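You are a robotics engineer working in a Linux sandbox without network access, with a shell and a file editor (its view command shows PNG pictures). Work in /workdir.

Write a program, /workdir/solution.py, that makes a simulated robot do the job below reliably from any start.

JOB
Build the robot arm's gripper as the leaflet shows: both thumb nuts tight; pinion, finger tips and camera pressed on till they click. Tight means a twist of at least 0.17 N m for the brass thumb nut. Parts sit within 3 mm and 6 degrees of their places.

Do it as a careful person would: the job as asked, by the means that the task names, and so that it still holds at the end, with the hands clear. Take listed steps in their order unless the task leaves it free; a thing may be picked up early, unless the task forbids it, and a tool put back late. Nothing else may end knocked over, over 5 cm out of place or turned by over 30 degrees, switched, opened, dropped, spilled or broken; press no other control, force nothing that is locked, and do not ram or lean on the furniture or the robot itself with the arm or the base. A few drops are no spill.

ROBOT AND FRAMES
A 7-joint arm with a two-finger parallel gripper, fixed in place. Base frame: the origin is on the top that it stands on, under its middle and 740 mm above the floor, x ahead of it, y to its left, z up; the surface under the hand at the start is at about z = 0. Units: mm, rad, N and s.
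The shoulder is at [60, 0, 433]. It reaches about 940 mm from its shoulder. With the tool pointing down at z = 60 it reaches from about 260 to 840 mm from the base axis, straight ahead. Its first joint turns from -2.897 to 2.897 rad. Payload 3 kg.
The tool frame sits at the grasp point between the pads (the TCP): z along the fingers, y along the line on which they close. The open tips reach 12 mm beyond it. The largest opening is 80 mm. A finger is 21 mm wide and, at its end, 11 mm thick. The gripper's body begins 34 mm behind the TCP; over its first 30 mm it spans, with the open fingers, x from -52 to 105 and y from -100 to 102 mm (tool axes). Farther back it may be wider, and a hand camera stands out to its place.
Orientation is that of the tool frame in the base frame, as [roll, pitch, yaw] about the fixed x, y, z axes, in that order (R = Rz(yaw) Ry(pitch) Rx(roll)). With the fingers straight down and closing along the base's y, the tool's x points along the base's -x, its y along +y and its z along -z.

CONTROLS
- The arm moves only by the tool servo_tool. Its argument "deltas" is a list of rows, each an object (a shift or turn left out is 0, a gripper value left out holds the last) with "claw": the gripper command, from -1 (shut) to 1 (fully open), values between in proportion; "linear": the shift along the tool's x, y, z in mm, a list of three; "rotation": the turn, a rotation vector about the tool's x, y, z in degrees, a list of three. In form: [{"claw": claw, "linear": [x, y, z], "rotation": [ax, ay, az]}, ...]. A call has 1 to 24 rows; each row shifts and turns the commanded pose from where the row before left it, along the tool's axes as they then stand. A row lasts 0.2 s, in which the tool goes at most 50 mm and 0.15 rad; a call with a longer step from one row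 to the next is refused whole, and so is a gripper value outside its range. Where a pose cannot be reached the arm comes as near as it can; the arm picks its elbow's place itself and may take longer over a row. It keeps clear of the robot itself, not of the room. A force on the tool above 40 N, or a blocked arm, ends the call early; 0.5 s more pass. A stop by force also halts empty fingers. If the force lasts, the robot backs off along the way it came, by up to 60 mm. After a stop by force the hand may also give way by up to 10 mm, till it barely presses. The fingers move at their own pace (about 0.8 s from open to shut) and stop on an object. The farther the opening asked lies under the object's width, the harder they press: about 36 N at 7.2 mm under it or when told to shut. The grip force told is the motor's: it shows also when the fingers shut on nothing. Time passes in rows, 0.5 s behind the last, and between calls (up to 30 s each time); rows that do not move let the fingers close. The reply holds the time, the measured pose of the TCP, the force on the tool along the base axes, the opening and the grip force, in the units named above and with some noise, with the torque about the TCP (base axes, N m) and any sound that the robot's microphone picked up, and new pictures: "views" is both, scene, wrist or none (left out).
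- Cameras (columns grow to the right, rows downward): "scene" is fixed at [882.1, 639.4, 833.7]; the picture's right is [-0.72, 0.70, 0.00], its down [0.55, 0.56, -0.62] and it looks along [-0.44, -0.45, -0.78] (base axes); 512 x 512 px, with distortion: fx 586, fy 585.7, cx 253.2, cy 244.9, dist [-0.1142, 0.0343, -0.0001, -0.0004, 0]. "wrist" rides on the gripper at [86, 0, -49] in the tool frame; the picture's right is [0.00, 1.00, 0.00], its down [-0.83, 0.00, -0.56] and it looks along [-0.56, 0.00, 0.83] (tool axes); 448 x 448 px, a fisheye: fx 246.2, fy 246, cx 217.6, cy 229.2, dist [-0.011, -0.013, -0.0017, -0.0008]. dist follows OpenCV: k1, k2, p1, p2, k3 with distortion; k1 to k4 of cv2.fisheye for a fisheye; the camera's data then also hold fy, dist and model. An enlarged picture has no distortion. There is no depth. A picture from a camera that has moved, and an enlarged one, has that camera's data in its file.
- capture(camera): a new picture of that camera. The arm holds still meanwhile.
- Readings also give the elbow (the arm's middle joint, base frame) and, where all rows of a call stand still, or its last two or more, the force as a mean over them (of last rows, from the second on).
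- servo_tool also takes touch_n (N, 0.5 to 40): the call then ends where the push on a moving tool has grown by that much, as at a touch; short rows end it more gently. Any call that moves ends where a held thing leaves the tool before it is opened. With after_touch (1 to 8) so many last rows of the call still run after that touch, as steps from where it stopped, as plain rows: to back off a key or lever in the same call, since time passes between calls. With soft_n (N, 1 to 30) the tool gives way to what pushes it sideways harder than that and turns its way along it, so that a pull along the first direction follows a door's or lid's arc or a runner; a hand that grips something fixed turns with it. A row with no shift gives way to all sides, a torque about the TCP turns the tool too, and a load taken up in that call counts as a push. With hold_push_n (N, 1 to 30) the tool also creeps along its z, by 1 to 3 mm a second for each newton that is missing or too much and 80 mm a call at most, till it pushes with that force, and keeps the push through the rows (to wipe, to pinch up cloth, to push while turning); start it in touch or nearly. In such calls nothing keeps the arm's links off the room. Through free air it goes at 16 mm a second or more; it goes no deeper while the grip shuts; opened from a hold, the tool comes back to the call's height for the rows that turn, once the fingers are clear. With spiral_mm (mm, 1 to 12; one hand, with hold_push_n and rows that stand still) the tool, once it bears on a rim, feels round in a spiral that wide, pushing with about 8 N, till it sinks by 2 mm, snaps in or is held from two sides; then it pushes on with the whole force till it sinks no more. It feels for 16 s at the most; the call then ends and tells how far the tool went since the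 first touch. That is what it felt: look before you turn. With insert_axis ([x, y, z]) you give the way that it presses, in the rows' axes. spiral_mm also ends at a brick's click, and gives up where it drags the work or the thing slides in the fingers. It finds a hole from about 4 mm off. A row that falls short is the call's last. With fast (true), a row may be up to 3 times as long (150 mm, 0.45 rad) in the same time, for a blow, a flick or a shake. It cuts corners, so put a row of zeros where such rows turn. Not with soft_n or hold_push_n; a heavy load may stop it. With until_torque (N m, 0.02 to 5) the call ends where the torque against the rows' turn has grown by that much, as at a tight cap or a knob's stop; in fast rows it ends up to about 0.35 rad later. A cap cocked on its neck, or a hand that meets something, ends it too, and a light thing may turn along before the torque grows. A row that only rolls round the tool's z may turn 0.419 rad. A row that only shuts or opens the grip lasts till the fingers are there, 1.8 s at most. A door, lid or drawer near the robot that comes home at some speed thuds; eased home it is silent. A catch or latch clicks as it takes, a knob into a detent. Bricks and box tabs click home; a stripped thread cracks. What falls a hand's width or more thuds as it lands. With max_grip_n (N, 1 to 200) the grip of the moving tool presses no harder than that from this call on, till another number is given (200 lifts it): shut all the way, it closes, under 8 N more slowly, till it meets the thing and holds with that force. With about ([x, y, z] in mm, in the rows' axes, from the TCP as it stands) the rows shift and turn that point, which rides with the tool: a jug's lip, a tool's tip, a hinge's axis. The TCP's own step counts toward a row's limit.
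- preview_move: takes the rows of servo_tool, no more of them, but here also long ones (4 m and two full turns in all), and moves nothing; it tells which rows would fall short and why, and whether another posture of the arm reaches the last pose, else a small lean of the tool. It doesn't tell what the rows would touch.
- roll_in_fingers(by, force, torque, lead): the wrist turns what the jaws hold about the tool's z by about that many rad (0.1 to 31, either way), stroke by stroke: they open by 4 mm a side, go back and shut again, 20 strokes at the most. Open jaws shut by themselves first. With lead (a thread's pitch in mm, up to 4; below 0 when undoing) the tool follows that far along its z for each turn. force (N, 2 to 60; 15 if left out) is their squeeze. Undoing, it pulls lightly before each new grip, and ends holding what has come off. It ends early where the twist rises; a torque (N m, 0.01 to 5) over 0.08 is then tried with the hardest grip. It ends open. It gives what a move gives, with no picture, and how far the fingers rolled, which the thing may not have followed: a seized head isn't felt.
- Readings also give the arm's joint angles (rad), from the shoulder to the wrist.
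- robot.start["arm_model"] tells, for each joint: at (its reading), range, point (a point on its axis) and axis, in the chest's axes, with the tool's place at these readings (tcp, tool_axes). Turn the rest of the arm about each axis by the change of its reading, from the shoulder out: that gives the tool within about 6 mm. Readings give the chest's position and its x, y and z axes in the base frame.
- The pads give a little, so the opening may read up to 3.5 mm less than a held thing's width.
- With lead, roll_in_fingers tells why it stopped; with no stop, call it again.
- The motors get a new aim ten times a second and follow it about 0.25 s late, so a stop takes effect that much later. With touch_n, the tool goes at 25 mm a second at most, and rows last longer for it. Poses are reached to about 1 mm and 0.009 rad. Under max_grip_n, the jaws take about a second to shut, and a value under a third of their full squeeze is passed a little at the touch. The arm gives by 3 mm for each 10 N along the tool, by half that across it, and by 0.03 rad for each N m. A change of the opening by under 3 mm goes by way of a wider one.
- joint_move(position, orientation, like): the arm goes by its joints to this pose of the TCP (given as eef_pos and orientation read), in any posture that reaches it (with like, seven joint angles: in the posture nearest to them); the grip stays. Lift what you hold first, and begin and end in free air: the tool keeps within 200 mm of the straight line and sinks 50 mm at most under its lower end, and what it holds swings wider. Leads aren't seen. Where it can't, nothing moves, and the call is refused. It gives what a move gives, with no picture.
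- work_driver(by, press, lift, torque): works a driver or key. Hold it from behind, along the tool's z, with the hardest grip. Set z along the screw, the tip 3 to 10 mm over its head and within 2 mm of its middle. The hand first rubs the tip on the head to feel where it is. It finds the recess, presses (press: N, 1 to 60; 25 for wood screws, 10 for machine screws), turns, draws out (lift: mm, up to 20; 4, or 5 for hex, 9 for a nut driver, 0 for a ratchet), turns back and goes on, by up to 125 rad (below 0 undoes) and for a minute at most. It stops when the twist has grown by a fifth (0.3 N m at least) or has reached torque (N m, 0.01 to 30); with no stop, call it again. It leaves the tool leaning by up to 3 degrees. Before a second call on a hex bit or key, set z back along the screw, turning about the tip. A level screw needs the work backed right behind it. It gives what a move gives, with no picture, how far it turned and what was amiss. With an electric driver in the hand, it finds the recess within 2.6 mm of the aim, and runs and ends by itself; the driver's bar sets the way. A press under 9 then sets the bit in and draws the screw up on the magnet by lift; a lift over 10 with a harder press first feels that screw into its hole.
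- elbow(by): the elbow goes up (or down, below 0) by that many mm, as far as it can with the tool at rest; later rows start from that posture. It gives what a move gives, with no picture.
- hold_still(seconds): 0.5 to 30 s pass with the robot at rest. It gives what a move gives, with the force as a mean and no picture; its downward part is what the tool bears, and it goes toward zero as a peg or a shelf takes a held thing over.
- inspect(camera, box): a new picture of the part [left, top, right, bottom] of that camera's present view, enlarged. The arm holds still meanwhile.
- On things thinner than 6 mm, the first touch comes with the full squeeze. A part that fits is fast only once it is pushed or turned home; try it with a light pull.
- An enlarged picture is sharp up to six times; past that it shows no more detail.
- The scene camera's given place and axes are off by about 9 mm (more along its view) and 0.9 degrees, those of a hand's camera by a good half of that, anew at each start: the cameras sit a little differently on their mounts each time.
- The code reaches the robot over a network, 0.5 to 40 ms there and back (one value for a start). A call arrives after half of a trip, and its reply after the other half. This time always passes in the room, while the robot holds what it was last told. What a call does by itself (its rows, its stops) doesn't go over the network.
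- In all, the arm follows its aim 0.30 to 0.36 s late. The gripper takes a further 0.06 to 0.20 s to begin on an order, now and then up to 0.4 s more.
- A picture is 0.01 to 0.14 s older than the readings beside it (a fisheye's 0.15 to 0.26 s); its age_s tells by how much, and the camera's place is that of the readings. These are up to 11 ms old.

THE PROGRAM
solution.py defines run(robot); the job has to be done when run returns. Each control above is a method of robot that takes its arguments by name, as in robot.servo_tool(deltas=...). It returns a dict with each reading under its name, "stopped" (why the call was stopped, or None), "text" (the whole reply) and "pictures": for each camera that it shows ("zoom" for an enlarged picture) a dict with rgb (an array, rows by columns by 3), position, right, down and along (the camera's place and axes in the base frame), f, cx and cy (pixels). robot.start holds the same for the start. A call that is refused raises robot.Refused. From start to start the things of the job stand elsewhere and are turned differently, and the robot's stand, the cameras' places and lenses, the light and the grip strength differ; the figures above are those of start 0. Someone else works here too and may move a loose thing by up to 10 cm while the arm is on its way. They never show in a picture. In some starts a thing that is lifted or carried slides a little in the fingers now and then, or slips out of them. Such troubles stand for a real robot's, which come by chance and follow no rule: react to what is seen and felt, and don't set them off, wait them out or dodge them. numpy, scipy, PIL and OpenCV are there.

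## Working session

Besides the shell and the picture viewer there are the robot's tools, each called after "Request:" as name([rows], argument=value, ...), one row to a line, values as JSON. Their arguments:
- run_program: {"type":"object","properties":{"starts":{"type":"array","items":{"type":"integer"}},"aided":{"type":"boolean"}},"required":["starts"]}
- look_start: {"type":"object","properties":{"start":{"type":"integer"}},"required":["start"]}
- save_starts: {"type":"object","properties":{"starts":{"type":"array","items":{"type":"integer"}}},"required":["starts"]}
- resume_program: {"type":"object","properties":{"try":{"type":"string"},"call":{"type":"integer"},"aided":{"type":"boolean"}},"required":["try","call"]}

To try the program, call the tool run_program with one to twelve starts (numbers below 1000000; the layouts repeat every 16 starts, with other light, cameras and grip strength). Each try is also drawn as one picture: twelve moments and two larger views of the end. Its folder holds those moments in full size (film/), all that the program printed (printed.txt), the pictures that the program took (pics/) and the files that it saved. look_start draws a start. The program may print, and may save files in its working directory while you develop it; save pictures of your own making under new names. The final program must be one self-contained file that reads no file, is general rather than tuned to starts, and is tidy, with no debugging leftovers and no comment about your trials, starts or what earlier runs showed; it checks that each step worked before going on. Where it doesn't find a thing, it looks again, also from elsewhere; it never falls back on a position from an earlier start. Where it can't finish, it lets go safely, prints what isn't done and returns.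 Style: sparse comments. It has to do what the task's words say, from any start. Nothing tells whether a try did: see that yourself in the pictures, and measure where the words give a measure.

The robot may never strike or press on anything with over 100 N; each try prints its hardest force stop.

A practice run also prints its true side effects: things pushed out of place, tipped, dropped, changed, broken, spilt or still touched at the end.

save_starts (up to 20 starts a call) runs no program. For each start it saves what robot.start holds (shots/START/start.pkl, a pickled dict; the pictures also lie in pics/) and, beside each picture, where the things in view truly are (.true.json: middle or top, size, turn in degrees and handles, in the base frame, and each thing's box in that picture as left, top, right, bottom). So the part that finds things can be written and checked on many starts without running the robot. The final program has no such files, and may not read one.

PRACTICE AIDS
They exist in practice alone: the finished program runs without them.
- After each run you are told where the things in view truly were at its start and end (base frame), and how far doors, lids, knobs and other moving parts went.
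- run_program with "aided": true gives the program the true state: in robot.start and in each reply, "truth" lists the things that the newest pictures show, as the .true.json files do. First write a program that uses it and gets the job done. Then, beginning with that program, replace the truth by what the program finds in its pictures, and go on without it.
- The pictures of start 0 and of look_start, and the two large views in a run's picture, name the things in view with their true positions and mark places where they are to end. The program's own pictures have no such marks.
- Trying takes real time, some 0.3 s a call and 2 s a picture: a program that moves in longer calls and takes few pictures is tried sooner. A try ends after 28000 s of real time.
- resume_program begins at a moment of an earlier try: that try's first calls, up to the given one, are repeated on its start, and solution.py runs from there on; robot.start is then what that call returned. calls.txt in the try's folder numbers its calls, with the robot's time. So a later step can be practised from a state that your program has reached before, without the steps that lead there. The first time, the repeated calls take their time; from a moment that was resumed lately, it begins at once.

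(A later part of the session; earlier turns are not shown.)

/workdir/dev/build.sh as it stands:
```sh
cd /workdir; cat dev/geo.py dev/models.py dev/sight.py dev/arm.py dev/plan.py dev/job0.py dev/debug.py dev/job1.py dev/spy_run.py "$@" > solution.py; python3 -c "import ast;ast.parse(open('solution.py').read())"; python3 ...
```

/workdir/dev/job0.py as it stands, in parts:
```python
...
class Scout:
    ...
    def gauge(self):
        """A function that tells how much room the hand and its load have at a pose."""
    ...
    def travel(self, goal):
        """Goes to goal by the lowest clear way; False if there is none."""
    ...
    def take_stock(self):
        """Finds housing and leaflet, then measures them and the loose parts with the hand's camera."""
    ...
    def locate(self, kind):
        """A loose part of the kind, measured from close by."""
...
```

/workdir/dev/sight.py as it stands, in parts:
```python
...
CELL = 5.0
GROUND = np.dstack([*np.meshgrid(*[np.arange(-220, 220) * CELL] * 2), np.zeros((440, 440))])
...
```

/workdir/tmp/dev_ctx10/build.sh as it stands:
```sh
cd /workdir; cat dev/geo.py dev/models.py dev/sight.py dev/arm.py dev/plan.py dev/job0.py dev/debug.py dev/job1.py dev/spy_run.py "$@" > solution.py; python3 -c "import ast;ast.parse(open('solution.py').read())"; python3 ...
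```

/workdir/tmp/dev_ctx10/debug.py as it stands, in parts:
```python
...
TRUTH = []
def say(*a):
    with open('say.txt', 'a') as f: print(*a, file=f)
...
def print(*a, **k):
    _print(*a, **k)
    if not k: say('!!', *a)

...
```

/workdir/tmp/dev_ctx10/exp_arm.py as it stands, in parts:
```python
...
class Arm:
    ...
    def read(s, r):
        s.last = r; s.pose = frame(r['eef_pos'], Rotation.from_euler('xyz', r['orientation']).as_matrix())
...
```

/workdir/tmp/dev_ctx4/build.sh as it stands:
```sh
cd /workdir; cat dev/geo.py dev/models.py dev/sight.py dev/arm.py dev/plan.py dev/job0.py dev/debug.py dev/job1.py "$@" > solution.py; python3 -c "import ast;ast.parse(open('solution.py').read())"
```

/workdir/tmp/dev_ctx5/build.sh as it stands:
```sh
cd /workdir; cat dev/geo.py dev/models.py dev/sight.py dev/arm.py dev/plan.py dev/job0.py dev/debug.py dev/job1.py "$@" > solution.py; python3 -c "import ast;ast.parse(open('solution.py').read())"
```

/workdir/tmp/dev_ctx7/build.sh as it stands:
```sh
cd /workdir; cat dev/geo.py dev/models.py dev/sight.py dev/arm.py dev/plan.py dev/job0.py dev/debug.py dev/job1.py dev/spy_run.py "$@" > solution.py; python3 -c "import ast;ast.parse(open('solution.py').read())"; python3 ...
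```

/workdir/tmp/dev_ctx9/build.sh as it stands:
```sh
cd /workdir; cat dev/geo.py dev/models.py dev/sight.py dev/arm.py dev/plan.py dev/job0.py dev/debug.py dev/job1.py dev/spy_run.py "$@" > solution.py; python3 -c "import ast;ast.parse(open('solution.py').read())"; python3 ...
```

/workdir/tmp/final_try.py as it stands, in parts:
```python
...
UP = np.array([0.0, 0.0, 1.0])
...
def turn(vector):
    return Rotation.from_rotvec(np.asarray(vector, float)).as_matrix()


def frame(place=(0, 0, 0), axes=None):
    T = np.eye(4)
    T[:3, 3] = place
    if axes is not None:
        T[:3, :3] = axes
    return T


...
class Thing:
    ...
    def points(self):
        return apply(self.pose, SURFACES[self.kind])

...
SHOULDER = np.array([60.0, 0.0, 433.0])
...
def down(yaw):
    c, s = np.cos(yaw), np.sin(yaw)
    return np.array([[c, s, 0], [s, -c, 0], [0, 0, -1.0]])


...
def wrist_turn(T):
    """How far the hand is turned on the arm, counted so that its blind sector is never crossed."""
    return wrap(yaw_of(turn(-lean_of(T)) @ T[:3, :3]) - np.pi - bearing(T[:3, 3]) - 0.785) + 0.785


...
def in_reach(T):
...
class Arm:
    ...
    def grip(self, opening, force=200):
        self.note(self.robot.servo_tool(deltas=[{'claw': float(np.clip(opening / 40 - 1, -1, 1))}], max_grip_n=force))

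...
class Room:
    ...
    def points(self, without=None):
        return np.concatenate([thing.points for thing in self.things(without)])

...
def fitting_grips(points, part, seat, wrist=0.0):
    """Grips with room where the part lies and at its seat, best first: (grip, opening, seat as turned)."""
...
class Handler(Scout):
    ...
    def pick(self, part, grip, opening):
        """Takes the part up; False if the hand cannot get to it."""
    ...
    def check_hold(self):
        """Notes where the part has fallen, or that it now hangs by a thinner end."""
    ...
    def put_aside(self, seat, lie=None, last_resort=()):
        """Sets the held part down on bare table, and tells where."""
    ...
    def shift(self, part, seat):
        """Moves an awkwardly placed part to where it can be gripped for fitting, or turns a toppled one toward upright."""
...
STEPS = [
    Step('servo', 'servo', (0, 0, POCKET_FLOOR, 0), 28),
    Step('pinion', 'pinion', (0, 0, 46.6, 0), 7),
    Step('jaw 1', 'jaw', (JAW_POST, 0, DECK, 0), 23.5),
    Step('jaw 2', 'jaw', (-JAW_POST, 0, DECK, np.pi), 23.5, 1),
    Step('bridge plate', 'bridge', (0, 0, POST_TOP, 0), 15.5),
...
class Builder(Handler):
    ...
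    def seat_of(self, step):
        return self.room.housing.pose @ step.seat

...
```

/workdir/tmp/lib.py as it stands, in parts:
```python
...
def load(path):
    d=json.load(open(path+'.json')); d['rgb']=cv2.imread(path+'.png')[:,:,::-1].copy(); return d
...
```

Request:
run_program(starts=[207,342,121,3,39,322], aided=true)

```text
start 207: the program ran to its end; ended at 63 s after 53 calls; force stops 0; side effects: none; picture: runs/058_start207/film.png
truly, at the start (base frame, mm): black gripper servo middle [100.0, 371.0, 23.0], turned 63.0 degrees; blue toothed jaw middle [402.0, 749.0, 29.0], turned 179.0 degrees; blue toothed jaw middle [536.0, 660.0, 29.0], turned -165.0 degrees; grey bridge plate middle [221.0, 303.0, 8.0], turned -83.0 degrees; orange pinion middle [307.0, 581.0, 6.0], turned 71.0 degrees; red finger tip middle [337.0, 399.0, 12.0], turned 131.0 degrees; red finger tip middle [261.0, 131.0, 12.0], turned -31.0 degrees; brass thumb nut middle [-48.0, 295.0, 7.0], turned 63.0 degrees; brass thumb nut middle [29.0, 337.0, 7.0], turned -124.0 degrees; green camera middle [123.0, 267.0, 14.0], turned -8.0 degrees
truly, at the end (base frame, mm): black gripper servo middle [100.0, 371.0, 23.0], turned 63.0 degrees; blue toothed jaw middle [402.0, 749.0, 29.0], turned 179.0 degrees; blue toothed jaw middle [536.0, 660.0, 29.0], turned -165.0 degrees; grey bridge plate middle [221.0, 303.0, 8.0], turned -83.0 degrees; orange pinion middle [307.0, 581.0, 6.0], turned 71.0 degrees; red finger tip middle [337.0, 399.0, 12.0], turned 131.0 degrees; red finger tip middle [261.0, 131.0, 12.0], turned -31.0 degrees; brass thumb nut middle [-48.0, 295.0, 7.0], turned 63.0 degrees; brass thumb nut middle [29.0, 337.0, 7.0], turned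 -124.0 degrees; green camera middle [123.0, 267.0, 14.0], turned -8.0 degrees; leaflet middle [529.0, 298.0, 133.0], turned -144.0 degrees
housing [255. 452.] 45.0 9
Not fitted: servo, pinion, jaw 1, jaw 2, bridge plate, thumb nut 1, thumb nut 2, finger tip 1, finger tip 2, camera.

start 342: the program ran to its end; ended at 65 s after 53 calls; force stops 0; side effects: none; picture: runs/058_start342/film.png
truly, at the start (base frame, mm): black gripper servo middle [253.0, -129.0, 23.0], turned -5.0 degrees; blue toothed jaw middle [442.0, -215.0, 29.0], turned 173.0 degrees; blue toothed jaw middle [548.0, -218.0, 29.0], turned 0.0 degrees; grey bridge plate middle [618.0, -75.0, 8.0], turned 34.0 degrees; orange pinion middle [312.0, -194.0, 6.0], turned -170.0 degrees; red finger tip middle [599.0, -165.0, 12.0], turned 135.0 degrees; red finger tip middle [811.0, -152.0, 12.0], turned -55.0 degrees; brass thumb nut middle [682.0, -184.0, 7.0], turned -40.0 degrees; brass thumb nut middle [495.0, -271.0, 7.0], turned -92.0 degrees; green camera middle [648.0, -277.0, 14.0], turned -105.0 degrees; leaflet middle [476.0, 129.0, 133.0], turned -1.0 degrees
truly, at the end (base frame, mm): black gripper servo middle [253.0, -129.0, 23.0], turned -5.0 degrees; blue toothed jaw middle [442.0, -215.0, 29.0], turned 173.0 degrees; blue toothed jaw middle [548.0, -218.0, 29.0], turned 0.0 degrees; grey bridge plate middle [618.0, -75.0, 8.0], turned 34.0 degrees; orange pinion middle [312.0, -194.0, 6.0], turned -170.0 degrees; red finger tip middle [599.0, -165.0, 12.0], turned 135.0 degrees; red finger tip middle [811.0, -152.0, 12.0], turned -55.0 degrees; brass thumb nut middle [682.0, -184.0, 7.0], turned -40.0 degrees; brass thumb nut middle [495.0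, -271.0, 7.0], turned -92.0 degrees; green camera middle [648.0, -277.0, 14.0], turned -105.0 degrees; leaflet middle [476.0, 129.0, 133.0], turned -1.0 degrees
housing [ 500. -140.] 180.0 10
Not fitted: servo, pinion, jaw 1, jaw 2, bridge plate, thumb nut 1, thumb nut 2, finger tip 1, finger tip 2, camera.

start 121: the program ran to its end; ended at 67 s after 53 calls; force stops 0; side effects: none; picture: runs/058_start121/film.png
truly, at the start (base frame, mm): black gripper servo middle [728.0, 74.0, 23.0], turned 68.0 degrees; blue toothed jaw middle [534.0, 269.0, 29.0], turned -67.0 degrees; blue toothed jaw middle [830.0, 207.0, 29.0], turned -86.0 degrees; grey bridge plate middle [375.0, 219.0, 8.0], turned -73.0 degrees; orange pinion middle [606.0, 79.0, 6.0], turned 164.0 degrees; red finger tip middle [597.0, 252.0, 12.0], turned 180.0 degrees; red finger tip middle [645.0, 143.0, 12.0], turned -64.0 degrees; brass thumb nut middle [417.0, 26.0, 7.0], turned 20.0 degrees; brass thumb nut middle [287.0, 310.0, 7.0], turned 165.0 degrees; green camera middle [440.0, 287.0, 14.0], turned -112.0 degrees; leaflet middle [543.0, -173.0, 133.0], turned -167.0 degrees
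truly, at the end (base frame, mm): black gripper servo middle [728.0, 74.0, 23.0], turned 68.0 degrees; blue toothed jaw middle [534.0, 269.0, 29.0], turned -67.0 degrees; blue toothed jaw middle [830.0, 207.0, 29.0], turned -86.0 degrees; grey bridge plate middle [375.0, 219.0, 8.0], turned -73.0 degrees; orange pinion middle [606.0, 79.0, 6.0], turned 164.0 degrees; red finger tip middle [597.0, 252.0, 12.0], turned 180.0 degrees; red finger tip middle [645.0, 143.0, 12.0], turned -64.0 degrees; brass thumb nut middle [417.0, 26.0, 7.0], turned 20.0 degrees; brass thumb nut middle [287.0, 310.0, 7.0], turned 165.0 degrees; green camera middle [440.0, 287.0, 14.0], turned -112.0 degrees
housing [500. 140.] 0.0 9
Not fitted: servo, pinion, jaw 1, jaw 2, bridge plate, thumb nut 1, thumb nut 2, finger tip 1, finger tip 2, camera.

start 3: the program ran to its end; ended at 65 s after 53 calls; force stops 0; side effects: none; picture: runs/058_start3/film.png
truly, at the start (base frame, mm): black gripper servo middle [493.0, -200.0, 23.0], turned -26.0 degrees; blue toothed jaw middle [673.0, -553.0, 29.0], turned 127.0 degrees; blue toothed jaw middle [476.0, -452.0, 29.0], turned 86.0 degrees; grey bridge plate middle [237.0, -139.0, 8.0], turned 120.0 degrees; orange pinion middle [645.0, -401.0, 6.0], turned -179.0 degrees; red finger tip middle [497.0, -366.0, 12.0], turned 46.0 degrees; red finger tip middle [255.0, 31.0, 12.0], turned -39.0 degrees; brass thumb nut middle [394.0, -184.0, 8.0], turned 153.0 degrees; brass thumb nut middle [327.0, -143.0, 7.0], turned 84.0 degrees; green camera middle [435.0, -74.0, 14.0], turned -35.0 degrees
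truly, at the end (base frame, mm): black gripper servo middle [493.0, -200.0, 23.0], turned -26.0 degrees; blue toothed jaw middle [673.0, -553.0, 29.0], turned 127.0 degrees; blue toothed jaw middle [476.0, -452.0, 29.0], turned 86.0 degrees; grey bridge plate middle [237.0, -139.0, 8.0], turned 120.0 degrees; orange pinion middle [645.0, -401.0, 6.0], turned -179.0 degrees; red finger tip middle [497.0, -366.0, 12.0], turned 46.0 degrees; red finger tip middle [255.0, 31.0, 12.0], turned -39.0 degrees; brass thumb nut middle [394.0, -184.0, 8.0], turned 153.0 degrees; brass thumb nut middle [327.0, -143.0, 7.0], turned 84.0 degrees; green camera middle [435.0, -74.0, 14.0], turned -35.0 degrees; leaflet middle [213.0, -469.0, 133.0], turned 132.0 degrees
housing [ 417. -290.] -45.0 10
Not fitted: servo, pinion, jaw 1, jaw 2, bridge plate, thumb nut 1, thumb nut 2, finger tip 1, finger tip 2, camera.

start 39: the program ran to its end; ended at 68 s after 53 calls; force stops 0; side effects: none; picture: runs/058_start39/film.png
truly, at the start (base frame, mm): black gripper servo middle [422.0, 164.0, 23.0], turned 65.0 degrees; blue toothed jaw middle [470.0, 246.0, 29.0], turned -49.0 degrees; blue toothed jaw middle [659.0, 449.0, 29.0], turned 25.0 degrees; grey bridge plate middle [108.0, 169.0, 8.0], turned -6.0 degrees; orange pinion middle [505.0, 504.0, 6.0], turned 14.0 degrees; red finger tip middle [225.0, 111.0, 12.0], turned -78.0 degrees; red finger tip middle [343.0, 32.0, 12.0], turned -142.0 degrees; brass thumb nut middle [227.0, 270.0, 7.0], turned -46.0 degrees; brass thumb nut middle [310.0, 397.0, 7.0], turned -28.0 degrees; green camera middle [240.0, 223.0, 14.0], turned 86.0 degrees; leaflet middle [594.0, 68.0, 133.0], turned -135.0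 degrees; tape measure middle [325.0, -297.0, 33.0], turned -111.0 degrees
truly, at the end (base frame, mm): black gripper servo middle [422.0, 164.0, 23.0], turned 65.0 degrees; blue toothed jaw middle [470.0, 246.0, 29.0], turned -49.0 degrees; blue toothed jaw middle [659.0, 449.0, 29.0], turned 25.0 degrees; grey bridge plate middle [108.0, 169.0, 8.0], turned -6.0 degrees; orange pinion middle [505.0, 504.0, 6.0], turned 14.0 degrees; red finger tip middle [225.0, 111.0, 12.0], turned -78.0 degrees; red finger tip middle [343.0, 32.0, 12.0], turned -142.0 degrees; brass thumb nut middle [227.0, 270.0, 7.0], turned -46.0 degrees; brass thumb nut middle [310.0, 397.0, 7.0], turned -28.0 degrees; green camera middle [240.0, 223.0, 14.0], turned 86.0 degrees; leaflet middle [594.0, 68.0, 133.0], turned -135.0 degrees
housing [396. 311.] 45.0 10
Not fitted: servo, pinion, jaw 1, jaw 2, bridge plate, thumb nut 1, thumb nut 2, finger tip 1, finger tip 2, camera.

start 322: the program ran to its end; ended at 67 s after 53 calls; force stops 0; side effects: none; picture: runs/058_start322/film.png
truly, at the start (base frame, mm): black gripper servo middle [275.0, 6.0, 23.0], turned -16.0 degrees; blue toothed jaw middle [424.0, 48.0, 29.0], turned -73.0 degrees; blue toothed jaw middle [501.0, 116.0, 29.0], turned -42.0 degrees; grey bridge plate middle [548.0, 506.0, 8.0], turned 74.0 degrees; orange pinion middle [561.0, 226.0, 6.0], turned 172.0 degrees; red finger tip middle [552.0, 155.0, 12.0], turned 26.0 degrees; red finger tip middle [649.0, 411.0, 12.0], turned 97.0 degrees; brass thumb nut middle [625.0, 272.0, 7.0], turned -178.0 degrees; brass thumb nut middle [310.0, 318.0, 7.0], turned -21.0 degrees; green camera middle [581.0, 291.0, 14.0], turned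 -131.0 degrees; leaflet middle [223.0, 470.0, 133.0], turned 41.0 degrees
truly, at the end (base frame, mm): black gripper servo middle [275.0, 6.0, 23.0], turned -16.0 degrees; blue toothed jaw middle [424.0, 48.0, 29.0], turned -73.0 degrees; blue toothed jaw middle [501.0, 116.0, 29.0], turned -42.0 degrees; grey bridge plate middle [548.0, 506.0, 8.0], turned 74.0 degrees; orange pinion middle [561.0, 226.0, 6.0], turned 172.0 degrees; red finger tip middle [552.0, 155.0, 12.0], turned 26.0 degrees; red finger tip middle [649.0, 411.0, 12.0], turned 97.0 degrees; brass thumb nut middle [625.0, 272.0, 7.0], turned -178.0 degrees; brass thumb nut middle [310.0, 318.0, 7.0], turned -21.0 degrees; green camera middle [581.0, 291.0, 14.0], turned -131.0 degrees; leaflet middle [223.0, 470.0, 133.0], turned 41.0 degrees
housing [453. 255.] -135.0 10
Not fitted: servo, pinion, jaw 1, jaw 2, bridge plate, thumb nut 1, thumb nut 2, finger tip 1, finger tip 2, camera.
```

```bash
cd /workdir && for d in runs/058_*; do echo $d; grep -h "sighting\|leaflet" $d/say.txt | sed 's/array//g' | cut -c1-120; done
```

```text
runs/058_start121
sighting 0.79 (([494., 138.]), ([855., -75.])) [ 458. -113.  365.]
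sighting 0.85 (([493., 142.]), ([525., -75.])) [489. 136. 383.]
sighting 0.85 (([493., 142.]), ([525., -75.])) [488. 140. 383.]
sighting 0.85 (([493., 142.]), ([525., -75.])) [488. 140. 383.]
sighting 0.85 (([493., 142.]), ([525., -75.])) [488. 140. 383.]
leaflet [ 543. -173.   -0.] 13.4
runs/058_start207
sighting 0.84 (([264., 450.]), ([475., 370.])) [-93. 400. 339.]
sighting 0.87 (([262., 452.]), ([485., 375.])) [245. 410. 383.]
sighting 0.87 (([262., 452.]), ([485., 375.])) [243. 411. 383.]
sighting 0.87 (([262., 452.]), ([485., 375.])) [244. 411. 382.]
sighting 0.87 (([262., 452.]), ([485., 375.])) [244. 411. 383.]
leaflet [529. 296.  -0.] 35.8
runs/058_start3
sighting 0.0 None [556.  40. 281.]
sighting 0.47 (([ 409., -300.]), ([ 235., -370.])) [509.  36. 382.]
sighting 0.47 (([ 409., -300.]), ([ 235., -370.])) [509.  36. 382.]
sighting 0.47 (([ 409., -300.]), ([ 235., -370.])) [509.  36. 383.]
sighting 0.69 (([ 410., -286.]), ([ 290., -410.])) [509.  36. 383.]
leaflet [ 213. -468.   -0.] -48.2
runs/058_start322
sighting 0.58 (([452., 260.]), ([695., 250.])) [444. 341. 331.]
sighting 0.64 (([453., 258.]), ([335., 430.])) [436. 249. 383.]
sighting 0.78 (([450., 255.]), ([310., 415.])) [436. 247. 383.]
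sighting 0.87 (([452., 253.]), ([285., 390.])) [436. 247. 383.]
sighting 0.87 (([452., 253.]), ([285., 390.])) [438. 244. 383.]
leaflet [223. 470.  -0.] -139.6
runs/058_start342
sighting 0.82 (([ 508., -150.]), ([845.,  65.])) [458. 159. 370.]
sighting 0.83 (([ 495., -147.]), ([475.,  25.])) [ 487. -143.  383.]
sighting 0.83 (([ 495., -147.]), ([475.,  25.])) [ 486. -144.  383.]
sighting 0.85 (([ 507., -135.]), ([485.,  40.])) [ 486. -144.  383.]
sighting 0.87 (([ 496., -133.]), ([475.,  40.])) [ 491. -130.  383.]
leaflet [476. 130.  -1.] 178.8
runs/058_start39
sighting 0.0 None [470. -52. 281.]
sighting 0.0 None [470. -51. 383.]
sighting 0.75 (([390., 321.]), ([520., 145.])) [470. -52. 383.]
sighting 0.75 (([390., 321.]), ([520., 145.])) [382. 314. 383.]
sighting 0.78 (([401., 314.]), ([510., 115.])) [382. 314. 383.]
leaflet [594.  68.  -0.] 44.8
```

```bash
cd /workdir && cat > dev/exp_servo.py <<'EOF'

def truth_of(self, word='servo'):
    self.robot.capture(camera='scene')
    return [(t['centre'], t['yaw'], t.get('tilt')) for t in TRUTH if word in t['name']]
_ease = Arm.ease_off
def build(self):
    self.take_stock()
    seat = self.seat_of(STEPS[0])
    rng = np.random.default_rng(int(self.arm.reply['time'] * 100))
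    def ease(arm):
        _ease(arm); say('   before release', truth_of(self), 'believed tilt', np.degrees(np.arccos(min((arm.pose @ self.held.pose)[2, 2], 1))).round(), 'w', arm.width)
    Arm.ease_off = ease
    for k in range(4):
        say('== round', k, self.arm.reply['time'])
        dropped = False
        for tries in range(14):
            try:
                if self.held: self.put_aside(seat)
                part = self.locate('servo')
                if part.upright and dropped:
                    say('RIGHTED after', tries - dropped); break
                grips = fitting_grips(self.room.points(without=part), part, seat, wrist_turn(self.arm.aim)) if part.upright else []
                if grips and self.pick(part, *grips[0][:2]):
                    bare = cv2.distanceTransform(self.room.bare.astype(np.uint8), cv2.DIST_L2, 5) * CELL
                    places = GROUND[bare > 28]
                    places = places[(np.linalg.norm(places - seat[:3, 3], axis=1) < 330) & (np.abs(np.linalg.norm(places[:, :2] - SHOULDER[:2], axis=1) - 480) < 240)]
                    for _ in range(60):
                        p = places[rng.integers(len(places))]
                        T = frame(p + 68 * UP, down(rng.uniform(0, 6.28)) @ turn((rng.choice([-0.75, 0.75]), 0, 0)))
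                        if in_reach(T) and self.gauge()(T) > 5 and self.travel(T): break
                    self.arm.grip(60); self.arm.grip(0); dropped = tries + 1
                    say('INJECT', p.round(), truth_of(self))
                    self.check_hold()
                self.shift(part, seat)
                say('   after', truth_of(self))
            except Astray as e:
                say('!!', e)
        else:
            say('NOT RIGHTED'); return
Builder.build = build
EOF
sh dev/build.sh dev/exp_servo.py
```

```text
(no output)
```

Request:
run_program(starts=[130,300,303,309,311,319], aided=true)

```text
start 130: the program ran to its end; ended at 1015 s after 556 calls; force stops 0; side effects: none; picture: runs/059_start130/film.png
truly, at the start (base frame, mm): black gripper servo middle [275.0, 6.0, 23.0], turned -16.0 degrees; blue toothed jaw middle [424.0, 48.0, 29.0], turned -73.0 degrees; blue toothed jaw middle [501.0, 116.0, 29.0], turned -42.0 degrees; grey bridge plate middle [548.0, 506.0, 8.0], turned 74.0 degrees; orange pinion middle [561.0, 226.0, 6.0], turned 172.0 degrees; red finger tip middle [552.0, 155.0, 12.0], turned 26.0 degrees; red finger tip middle [649.0, 411.0, 12.0], turned 97.0 degrees; brass thumb nut middle [625.0, 272.0, 7.0], turned -178.0 degrees; brass thumb nut middle [310.0, 318.0, 7.0], turned -21.0 degrees; green camera middle [581.0, 291.0, 14.0], turned -131.0 degrees
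truly, at the end (base frame, mm): black gripper servo middle [532.0, 422.0, 23.0], turned -131.0 degrees; blue toothed jaw middle [424.0, 48.0, 29.0], turned -73.0 degrees; blue toothed jaw middle [501.0, 116.0, 29.0], turned -42.0 degrees; grey bridge plate middle [548.0, 506.0, 8.0], turned 74.0 degrees; orange pinion middle [561.0, 226.0, 6.0], turned 172.0 degrees; red finger tip middle [552.0, 155.0, 12.0], turned 26.0 degrees; red finger tip middle [649.0, 411.0, 12.0], turned 96.0 degrees; brass thumb nut middle [625.0, 272.0, 7.0], turned -178.0 degrees; brass thumb nut middle [310.0, 318.0, 7.0], turned -21.0 degrees; green camera middle [581.0, 291.0, 14.0], turned -131.0 degrees; leaflet middle [223.0, 470.0, 133.0], turned 41.0 degrees
Not fitted: servo, pinion, jaw 1, jaw 2, bridge plate, thumb nut 1, thumb nut 2, finger tip 1, finger tip 2, camera.

start 300: the program ran to its end; ended at 805 s after 462 calls; force stops 0; side effects: none; picture: runs/059_start300/film.png
truly, at the start (base frame, mm): black gripper servo middle [640.0, 121.0, 23.0], turned -155.0 degrees; blue toothed jaw middle [747.0, 57.0, 29.0], turned 104.0 degrees; blue toothed jaw middle [758.0, 261.0, 29.0], turned -56.0 degrees; grey bridge plate middle [153.0, 122.0, 8.0], turned -85.0 degrees; orange pinion middle [579.0, 278.0, 6.0], turned 165.0 degrees; red finger tip middle [370.0, 154.0, 12.0], turned 142.0 degrees; red finger tip middle [432.0, 42.0, 12.0], turned -172.0 degrees; brass thumb nut middle [332.0, 201.0, 7.0], turned -17.0 degrees; brass thumb nut middle [347.0, 45.0, 7.0], turned -63.0 degrees; green camera middle [380.0, 237.0, 14.0], turned -140.0 degrees; leaflet middle [515.0, -139.0, 133.0], turned -179.0 degrees
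truly, at the end (base frame, mm): black gripper servo middle [650.0, 274.0, 23.0], turned 19.0 degrees; blue toothed jaw middle [747.0, 57.0, 29.0], turned 104.0 degrees; blue toothed jaw middle [758.0, 261.0, 29.0], turned -56.0 degrees; grey bridge plate middle [153.0, 122.0, 8.0], turned -85.0 degrees; orange pinion middle [579.0, 278.0, 6.0], turned 165.0 degrees; red finger tip middle [370.0, 154.0, 12.0], turned 142.0 degrees; red finger tip middle [432.0, 42.0, 12.0], turned -172.0 degrees; green camera middle [380.0, 237.0, 14.0], turned -140.0 degrees
Not fitted: servo, pinion, jaw 1, jaw 2, bridge plate, thumb nut 1, thumb nut 2, finger tip 1, finger tip 2, camera.

start 303: the program ran to its end; ended at 1169 s after 645 calls; force stops 0; side effects: gr servo is still touched; picture: runs/059_start303/film.png
truly, at the start (base frame, mm): black gripper servo middle [100.0, 371.0, 23.0], turned 63.0 degrees; blue toothed jaw middle [402.0, 749.0, 29.0], turned 179.0 degrees; blue toothed jaw middle [536.0, 661.0, 29.0], turned -165.0 degrees; grey bridge plate middle [221.0, 303.0, 8.0], turned -83.0 degrees; orange pinion middle [307.0, 581.0, 6.0], turned 71.0 degrees; red finger tip middle [337.0, 399.0, 12.0], turned 131.0 degrees; red finger tip middle [261.0, 131.0, 12.0], turned -31.0 degrees; brass thumb nut middle [-48.0, 295.0, 7.0], turned 63.0 degrees; brass thumb nut middle [29.0, 337.0, 7.0], turned -124.0 degrees; green camera middle [123.0, 267.0, 14.0], turned -8.0 degrees; leaflet middle [529.0, 298.0, 133.0], turned -144.0 degrees
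truly, at the end (base frame, mm): black gripper servo middle [218.0, 431.0, 216.0], turned -101.0 degrees; blue toothed jaw middle [402.0, 749.0, 29.0], turned 179.0 degrees; blue toothed jaw middle [553.0, 659.0, 29.0], turned -169.0 degrees; grey bridge plate middle [221.0, 303.0, 8.0], turned -83.0 degrees; orange pinion middle [307.0, 581.0, 6.0], turned 71.0 degrees; red finger tip middle [337.0, 399.0, 12.0], turned 131.0 degrees; red finger tip middle [261.0, 131.0, 12.0], turned -31.0 degrees; brass thumb nut middle [-48.0, 295.0, 7.0], turned 63.0 degrees; brass thumb nut middle [29.0, 335.0, 7.0], turned -123.0 degrees; green camera middle [123.0, 267.0, 14.0], turned -8.0 degrees; leaflet middle [548.0, 278.0, 133.0], turned -148.0 degrees
Stopped: no loose servo was found.
Not fitted: servo, pinion, jaw 1, jaw 2, bridge plate, thumb nut 1, thumb nut 2, finger tip 1, finger tip 2, camera.

start 309: the program ran to its end; ended at 638 s after 363 calls; force stops 0; side effects: none; picture: runs/059_start309/film.png
truly, at the start (base frame, mm): black gripper servo middle [480.0, 297.0, 23.0], turned -89.0 degrees; blue toothed jaw middle [381.0, 258.0, 29.0], turned 139.0 degrees; blue toothed jaw middle [564.0, 278.0, 29.0], turned 14.0 degrees; grey bridge plate middle [144.0, 135.0, 8.0], turned -63.0 degrees; orange pinion middle [628.0, 133.0, 6.0], turned 75.0 degrees; red finger tip middle [237.0, 263.0, 12.0], turned 4.0 degrees; red finger tip middle [454.0, 212.0, 12.0], turned -34.0 degrees; brass thumb nut middle [329.0, 181.0, 7.0], turned 13.0 degrees; brass thumb nut middle [283.0, 241.0, 7.0], turned 122.0 degrees; green camera middle [288.0, -53.0, 14.0], turned 113.0 degrees; leaflet middle [544.0, -160.0, 133.0], turned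 -173.0 degrees
truly, at the end (base frame, mm): black gripper servo middle [275.0, 101.0, 23.0], turned 177.0 degrees; blue toothed jaw middle [378.0, 256.0, 29.0], turned 133.0 degrees; blue toothed jaw middle [564.0, 278.0, 29.0], turned 14.0 degrees; grey bridge plate middle [144.0, 135.0, 8.0], turned -63.0 degrees; orange pinion middle [628.0, 133.0, 6.0], turned 75.0 degrees; red finger tip middle [237.0, 263.0, 12.0], turned 4.0 degrees; red finger tip middle [454.0, 212.0, 12.0], turned -34.0 degrees; brass thumb nut middle [329.0, 181.0, 7.0], turned 13.0 degrees; brass thumb nut middle [283.0, 241.0, 7.0], turned 122.0 degrees; green camera middle [288.0, -53.0, 14.0], turned 113.0 degrees; leaflet middle [544.0, -160.0, 133.0], turned -173.0 degrees
Not fitted: servo, pinion, jaw 1, jaw 2, bridge plate, thumb nut 1, thumb nut 2, finger tip 1, finger tip 2, camera.

start 311: the program ran to its end; ended at 730 s after 411 calls; force stops 0; side effects: none; picture: runs/059_start311/film.png
truly, at the start (base frame, mm): black gripper servo middle [422.0, 164.0, 23.0], turned 65.0 degrees; blue toothed jaw middle [470.0, 246.0, 29.0], turned -49.0 degrees; blue toothed jaw middle [659.0, 449.0, 29.0], turned 25.0 degrees; grey bridge plate middle [108.0, 169.0, 8.0], turned -6.0 degrees; orange pinion middle [505.0, 504.0, 6.0], turned 14.0 degrees; red finger tip middle [225.0, 111.0, 12.0], turned -78.0 degrees; red finger tip middle [343.0, 32.0, 12.0], turned -142.0 degrees; brass thumb nut middle [227.0, 270.0, 7.0], turned -46.0 degrees; brass thumb nut middle [310.0, 397.0, 7.0], turned -28.0 degrees; green camera middle [240.0, 223.0, 14.0], turned 86.0 degrees; leaflet middle [594.0, 68.0, 133.0], turned -135.0 degrees
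truly, at the end (base frame, mm): black gripper servo middle [571.0, 384.0, 23.0], turned -153.0 degrees; blue toothed jaw middle [469.0, 245.0, 29.0], turned -47.0 degrees; blue toothed jaw middle [659.0, 449.0, 29.0], turned 25.0 degrees; grey bridge plate middle [108.0, 169.0, 8.0], turned -6.0 degrees; orange pinion middle [505.0, 504.0, 6.0], turned 14.0 degrees; red finger tip middle [225.0, 111.0, 12.0], turned -78.0 degrees; red finger tip middle [343.0, 32.0, 12.0], turned -142.0 degrees; brass thumb nut middle [227.0, 270.0, 7.0], turned -46.0 degrees; brass thumb nut middle [310.0, 397.0, 7.0], turned -28.0 degrees; green camera middle [240.0, 223.0, 14.0], turned 86.0 degrees; leaflet middle [594.0, 68.0, 133.0], turned -135.0 degrees
Not fitted: servo, pinion, jaw 1, jaw 2, bridge plate, thumb nut 1, thumb nut 2, finger tip 1, finger tip 2, camera.

start 319: the program ran to its end; ended at 559 s after 325 calls; force stops 0; side effects: none; picture: runs/059_start319/film.png
truly, at the start (base frame, mm): black gripper servo middle [100.0, 371.0, 23.0], turned 63.0 degrees; blue toothed jaw middle [402.0, 749.0, 29.0], turned 179.0 degrees; blue toothed jaw middle [536.0, 661.0, 29.0], turned -165.0 degrees; grey bridge plate middle [221.0, 303.0, 8.0], turned -83.0 degrees; orange pinion middle [307.0, 581.0, 6.0], turned 71.0 degrees; red finger tip middle [337.0, 399.0, 12.0], turned 131.0 degrees; red finger tip middle [261.0, 131.0, 12.0], turned -31.0 degrees; brass thumb nut middle [-48.0, 295.0, 7.0], turned 63.0 degrees; brass thumb nut middle [29.0, 337.0, 7.0], turned -124.0 degrees; green camera middle [123.0, 267.0, 14.0], turned -8.0 degrees
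truly, at the end (base frame, mm): black gripper servo middle [444.0, 509.0, 23.0], turned -138.0 degrees; blue toothed jaw middle [402.0, 749.0, 29.0], turned 179.0 degrees; blue toothed jaw middle [536.0, 661.0, 29.0], turned -165.0 degrees; grey bridge plate middle [221.0, 303.0, 8.0], turned -83.0 degrees; orange pinion middle [307.0, 580.0, 6.0], turned 69.0 degrees; red finger tip middle [337.0, 399.0, 12.0], turned 131.0 degrees; red finger tip middle [261.0, 131.0, 12.0], turned -31.0 degrees; brass thumb nut middle [-48.0, 295.0, 7.0], turned 63.0 degrees; brass thumb nut middle [29.0, 337.0, 7.0], turned -124.0 degrees; green camera middle [123.0, 267.0, 14.0], turned -8.0 degrees; leaflet middle [532.0, 294.0, 133.0], turned -144.0 degrees
Not fitted: servo, pinion, jaw 1, jaw 2, bridge plate, thumb nut 1, thumb nut 2, finger tip 1, finger tip 2, camera.
```

```bash
cd /workdir; cat > tmp/sv.py <<'EOF'
import sys,glob,re
for d in sorted(glob.glob(f'runs/{sys.argv[1]}_*')):
    print(d[5:],end=' ')
    for l in open(d+'/say.txt').read().split('\n'):
        if l.startswith('== round'): print('\n  R',end=' ')
        elif l.startswith('examined'):
            m=re.search(r'up \[(.*?)\]',l); print('ex'+(f'({float(m[1].split()[2]):.1f})' if m else '-'),end=' ')
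        elif l.startswith('shift'): last=l
        elif 'before release' in l:
            t=re.search(r', (\d+)\)\]',l); b=re.search(r'believed tilt ([\d.]+)',l); le=re.search(r"'lean', (?:np.float64\()?([\d.]+)",last)
            print(f"[lean {le and le[1]} bel {b[1]} true {t and t[1]}",end='')
        elif 'after [' in l:
            t=re.search(r', (\d+)\)\]',l); print(f' -> {t and t[1]}]',end=' ')
        elif l.startswith('!!') and 'Not fitted' not in l: print('<'+l[3:40].replace('the servo ','')+'>' if 'slipped' not in l else 'D',end=' ')
        elif l.startswith(('RIGHTED','NOT R','HANGS')): print(l[:15],end=' ')
    print()
EOF
python3 tmp/sv.py 059
```

```text
059_start130 
  R HANGS 68.8 [162 [lean None bel 0.0 true 0 -> 0] ex(1.0) D ex(0.0) [lean 0.1 bel 90.0 true 90 -> 90] ex(0.0) [lean 0.5 bel 13.0 true 13 -> 0] ex(1.0) RIGHTED after 2 
  R ex(1.0) D ex(-0.0) [lean 0.0 bel 90.0 true 90 -> 90] ex(0.0) [lean 0.5 bel 13.0 true 17 -> 90] ex(0.0) [lean 0.0 bel 90.0 true 90 -> 90] ex(0.0) [lean 0.5 bel 13.0 true 13 -> 0] ex(1.0) RIGHTED after 4 
  R ex(1.0) D ex(0.2) D ex- RIGHTED after 1 
  R ex(0.3) <lies the other way round> ex(0.3) <is not where it was seen> ex(0.3) [lean 0.4 bel 5.0 true 6 -> 0] ex(1.0) D ex(-0.0) [lean 0.04 bel 91.0 true 90 -> 90] ex(-0.0) [lean 0.5 bel 13.0 true 16 -> 0] ex(1.0) RIGHTED after 2 
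059_start300 
  R D ex(-0.0) [lean 0.4 bel 90.0 true 90 -> 90] ex(-0.0) [lean 0.5 bel 13.0 true 13 -> 0] ex(1.0) RIGHTED after 2 
  R ex(1.0) D ex(0.0) [lean 0.0 bel 90.0 true 90 -> 90] ex(0.0) [lean 0.5 bel 13.0 true 13 -> 90] ex(0.0) [lean 0.5 bel 13.0 true 13 -> 0] ex(1.0) RIGHTED after 3 
  R ex(1.0) D ex(-0.0) [lean 0.0 bel 90.0 true 90 -> 90] ex(-0.0) [lean 0.9 bel 7.0 true 7 -> 0] ex(1.0) RIGHTED after 2 
  R ex(1.0) D ex(-0.0) [lean 0.0 bel 90.0 true 90 -> 90] ex(0.0) [lean 0.9 bel 7.0 true 7 -> 0] ex(1.0) RIGHTED after 2 
059_start303 
  R D ex(-0.0) [lean 0.0 bel 90.0 true 90 -> 90] ex(0.0) [lean 0.5 bel 13.0 true 13 -> 90] ex(0.0) [lean 0.0 bel 90.0 true 90 -> 90] ex(0.0) [lean 0.5 bel 13.0 true 13 -> 0] ex(1.0) RIGHTED after 4 
  R ex(1.0) D ex(0.0) [lean 0.4 bel 16.0 true 16 -> 90] ex(0.0) [lean 0.4 bel 16.0 true 15 -> 90] ex(-0.0) [lean 0.4 bel 16.0 true 15 -> 90] ex(0.0) [lean 0.4 bel 16.0 true 16 -> 90] ex(0.0) [lean 0.4 bel 15.0 true 15 -> 90] ex(0.0) [lean 0.4 bel 16.0 true 16 -> 0] ex(1.0) RIGHTED after 6 
  R ex- ex(1.0) D ex(0.0) [lean 0.9 bel 7.0 true 7 -> 0] ex(1.0) RIGHTED after 1 
  R ex(1.0) D ex(-0.0) [lean 0.02 bel 90.0 true 90 -> 90] ex(0.0) [lean 0.5 bel 13.0 true 13 -> 7] ex- ex- <Stopped: no loose servo was found.> 
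059_start309 
  R D ex(0.0) [lean 0.9 bel 7.0 true 7 -> 0] ex(1.0) RIGHTED after 1 
  R ex(1.0) D ex(0.0) [lean 0.0 bel 90.0 true 90 -> 90] ex(-0.0) [lean 0.5 bel 13.0 true 16 -> 0] ex(1.0) RIGHTED after 2 
  R ex(1.0) D ex(0.0) [lean 0.2 bel 90.0 true 90 -> 90] ex(0.0) [lean 0.9 bel 7.0 true 7 -> 0] ex(1.0) RIGHTED after 2 
  R ex(1.0) D ex(0.2) [lean 0.5 bel 4.0 true 3 -> 0] ex(1.0) RIGHTED after 1 
059_start311 
  R D ex(0.0) [lean 0.0 bel 90.0 true 90 -> 90] ex(-0.0) [lean 0.5 bel 12.0 true 12 -> 0] ex(1.0) RIGHTED after 2 
  R ex- D ex(-0.0) [lean 0.5 bel 13.0 true 13 -> 0] ex(0.9) [lean 0.4 bel 1.0 true 1 -> 0] ex(1.0) RIGHTED after 2 
  R ex(1.0) D ex(0.0) [lean 0.2 bel 90.0 true 90 -> 90] ex(0.0) [lean 0.9 bel 7.0 true 7 -> 0] ex(1.0) RIGHTED after 2 
  R ex(1.0) D ex(-0.0) [lean 0.4 bel 18.0 true 18 -> 0] ex(1.0) RIGHTED after 1 
059_start319 
  R D ex(-0.0) [lean 0.5 bel 10.0 true 12 -> 0] ex(1.0) RIGHTED after 1 
  R ex- ex(1.0) D ex(-0.0) [lean 0.5 bel 90.0 true 90 -> 90] ex(-0.0) [lean 0.9 bel 7.0 true 7 -> 0] ex(1.0) RIGHTED after 2 
  R ex(1.0) D ex(1.0) RIGHTED after 0 
  R ex(1.0) D ex(0.0) [lean 0.4 bel 18.0 true 19 -> 0] ex(1.0) RIGHTED after 1 
```

```bash
cd /workdir && cat > tmp/t25.py <<'EOF'
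import pickle,sys
f=open(sys.argv[1]+'/log.pkl','rb'); last=None; i=0
while True:
    try: r=pickle.load(f)
    except EOFError: break
    i+=1
    for t in r.get('truth',[]):
        if t['name']=='leaflet' and t['centre']!=last:
            last=t['centre']; print(i,list(r)[0],t['centre'],t['yaw'], r['part'][1][:3,3].round() if 'part' in r else '')
EOF
python3 tmp/t25.py runs/059_start303; python3 tmp/t25.py runs/059_start319; grep -n "INJECT\|== round\|set down" runs/059_start303/say.txt | cut -c1-170;  tail -12 runs/059_start303/say.txt | cut -c1-200; grep -n "INJECT\|== round\|set down" runs/059_start319/say.txt | cut -c1-170
```

```text
7 inhand [529.0, 298.0, 133.0] -144.0 
44 examine [548.0, 278.0, 133.0] -148.0 [476. 512.   3.]
7 inhand [529.0, 298.0, 133.0] -144.0 
41 examine [532.0, 294.0, 133.0] -144.0 [453. 512.   3.]
3:== round 0 40.7
8:INJECT [ 30. 425.   0.] [([-36.0, 402.0, 10.0], -66.0, 90)]
15:set down 122.9 [-170.4  121.5   13.9] F [-0.4  0.5 -0.3] w 39.0 stopped in row 13: the force on the tool changed b
22:set down 177.6 [-144.4  156.2   17.6] F [-0.6 -0.3  1.4] w 38.9 stopped in row 13: the force on the tool changed b
29:set down 238.3 [-197.5  137.2   14.6] F [ 0.7 -0.3  1.1] w 36.3 stopped in row 13: the force on the tool changed b
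36:set down 295.3 [-141.7  156.7   17.6] F [ 0.   0.2 -0.1] w 39.1 stopped in row 13: the force on the tool changed b
41:== round 1 316.6
46:INJECT [470. 590.   0.] [([507.0, 576.0, 10.0], -114.0, 90)]
53:set down 429.1 [238.  -95.5  18.6] F [0.3 0.5 1.1] w 39.2 stopped in row 13: the force on the tool changed b
60:set down 489.8 [237.2 -96.1  18.8] F [-0.5  0.6  0.3] w 39.2 stopped in row 13: the force on the tool changed b
67:set down 545.6 [238.1 -95.3  18.9] F [0.3 0.2 1.2] w 39.5 stopped in row 13: the force on the tool changed b
74:set down 605.7 [ 222.6 -108.5   19.4] F [0.2 0.  0.2] w 38.9 stopped in row 13: the force on the tool changed b
81:set down 661.3 [ 190.3 -108.1   18.7] F [0.1 1.2 0.3] w 39.0 stopped in row 13: the force on the tool changed b
88:set down 718.3 [ 186.  -105.9   18.2] F [-0.4 -0.5  0.1] w 38.8 stopped in row 13: the force on the tool changed b
93:== round 2 740.6
99:INJECT [250. 610.   0.] [([180.0, 627.0, 10.0], 61.0, 90)]
106:set down 877.1 [ 65.8 125.8  19. ] F [ 0.5 -0.1  0.2] w 39.2 stopped in row 13: the force on the tool changed b
111:== round 3 896.3
116:INJECT [ 50. 410.   0.] [([33.0, 367.0, 10.0], -15.0, 90)]
123:set down 999.0 [-171.4  121.1   15.1] F [-0.1  0.8  0.6] w 39.1 stopped in row 13: the force on the tool changed b
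130:set down 1053.8 [-143.4  156.2   18.3] F [-0.4  0.5  0.9] w 39.1 stopped in row 13: the force on the tool changed b
   after [([50.0, 425.0, 10.0], 165.0, 90)]
examined servo [ 49.5 425.1  10. ] up [0.25 0.97 0.  ] low 0.0 0.77 3 [('servo', [50.0, 425.0, 10.0], 165.0, 90)]
shift servo (np.float64(0.46), 'lean', np.float64(0.5), 'left', np.float64(0.22))
close [-0.1  0.1] 0.001 0.98
down 1039.1 [-172.3  121.7   22. ] F [ 0.8  0.8 -0.3] w 54.3
set down 1053.8 [-143.4  156.2   18.3] F [-0.4  0.5  0.9] w 39.1 stopped in row 13: the force on the tool changed b
   before release [([50.0, 450.0, 25.0], 36.0, 13)] believed tilt 13.0 w 39.1
   after [([31.0, 477.0, 52.0], 37.0, 7)]
examined servo nothing 3
examined servo nothing 3
!! Stopped: no loose servo was found.
!! Not fitted: servo, pinion, jaw 1, jaw 2, bridge plate, thumb nut 1, thumb nut 2, finger tip 1, finger tip 2, camera.
3:== round 0 41.3
8:INJECT [270. 625.   0.] [([320.0, 623.0, 10.0], -104.0, 90)]
15:set down 123.2 [180.2 139.7  20.1] F [-0.6  1.7  0.7] w 38.7 stopped in row 13: the force on the tool changed b
20:== round 1 139.5
26:INJECT [445. 440.   0.] [([448.0, 393.0, 10.0], 172.0, 90)]
35:set down 279.9 [ 207.2 -119.9   46.2] F [-0.9 -0.2  0.6] w 36.0 stopped in row 12: the force on the tool changed b
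42:set down 336.4 [ 183.9 -116.1   18.6] F [-0.3  0.1  0.5] w 39.6 stopped in row 13: the force on the tool changed b
47:== round 2 355.2
52:INJECT [115. 460.   0.] [([137.0, 462.0, 23.0], -95.0, 0)]
57:== round 3 426.1
62:INJECT [390. 470.   0.] [([415.0, 439.0, 10.0], -139.0, 90)]
69:set down 528.2 [173.  -82.4  19. ] F [-0.1  0.5  1.1] w 39.3 stopped in row 13: the force on the tool changed b
```

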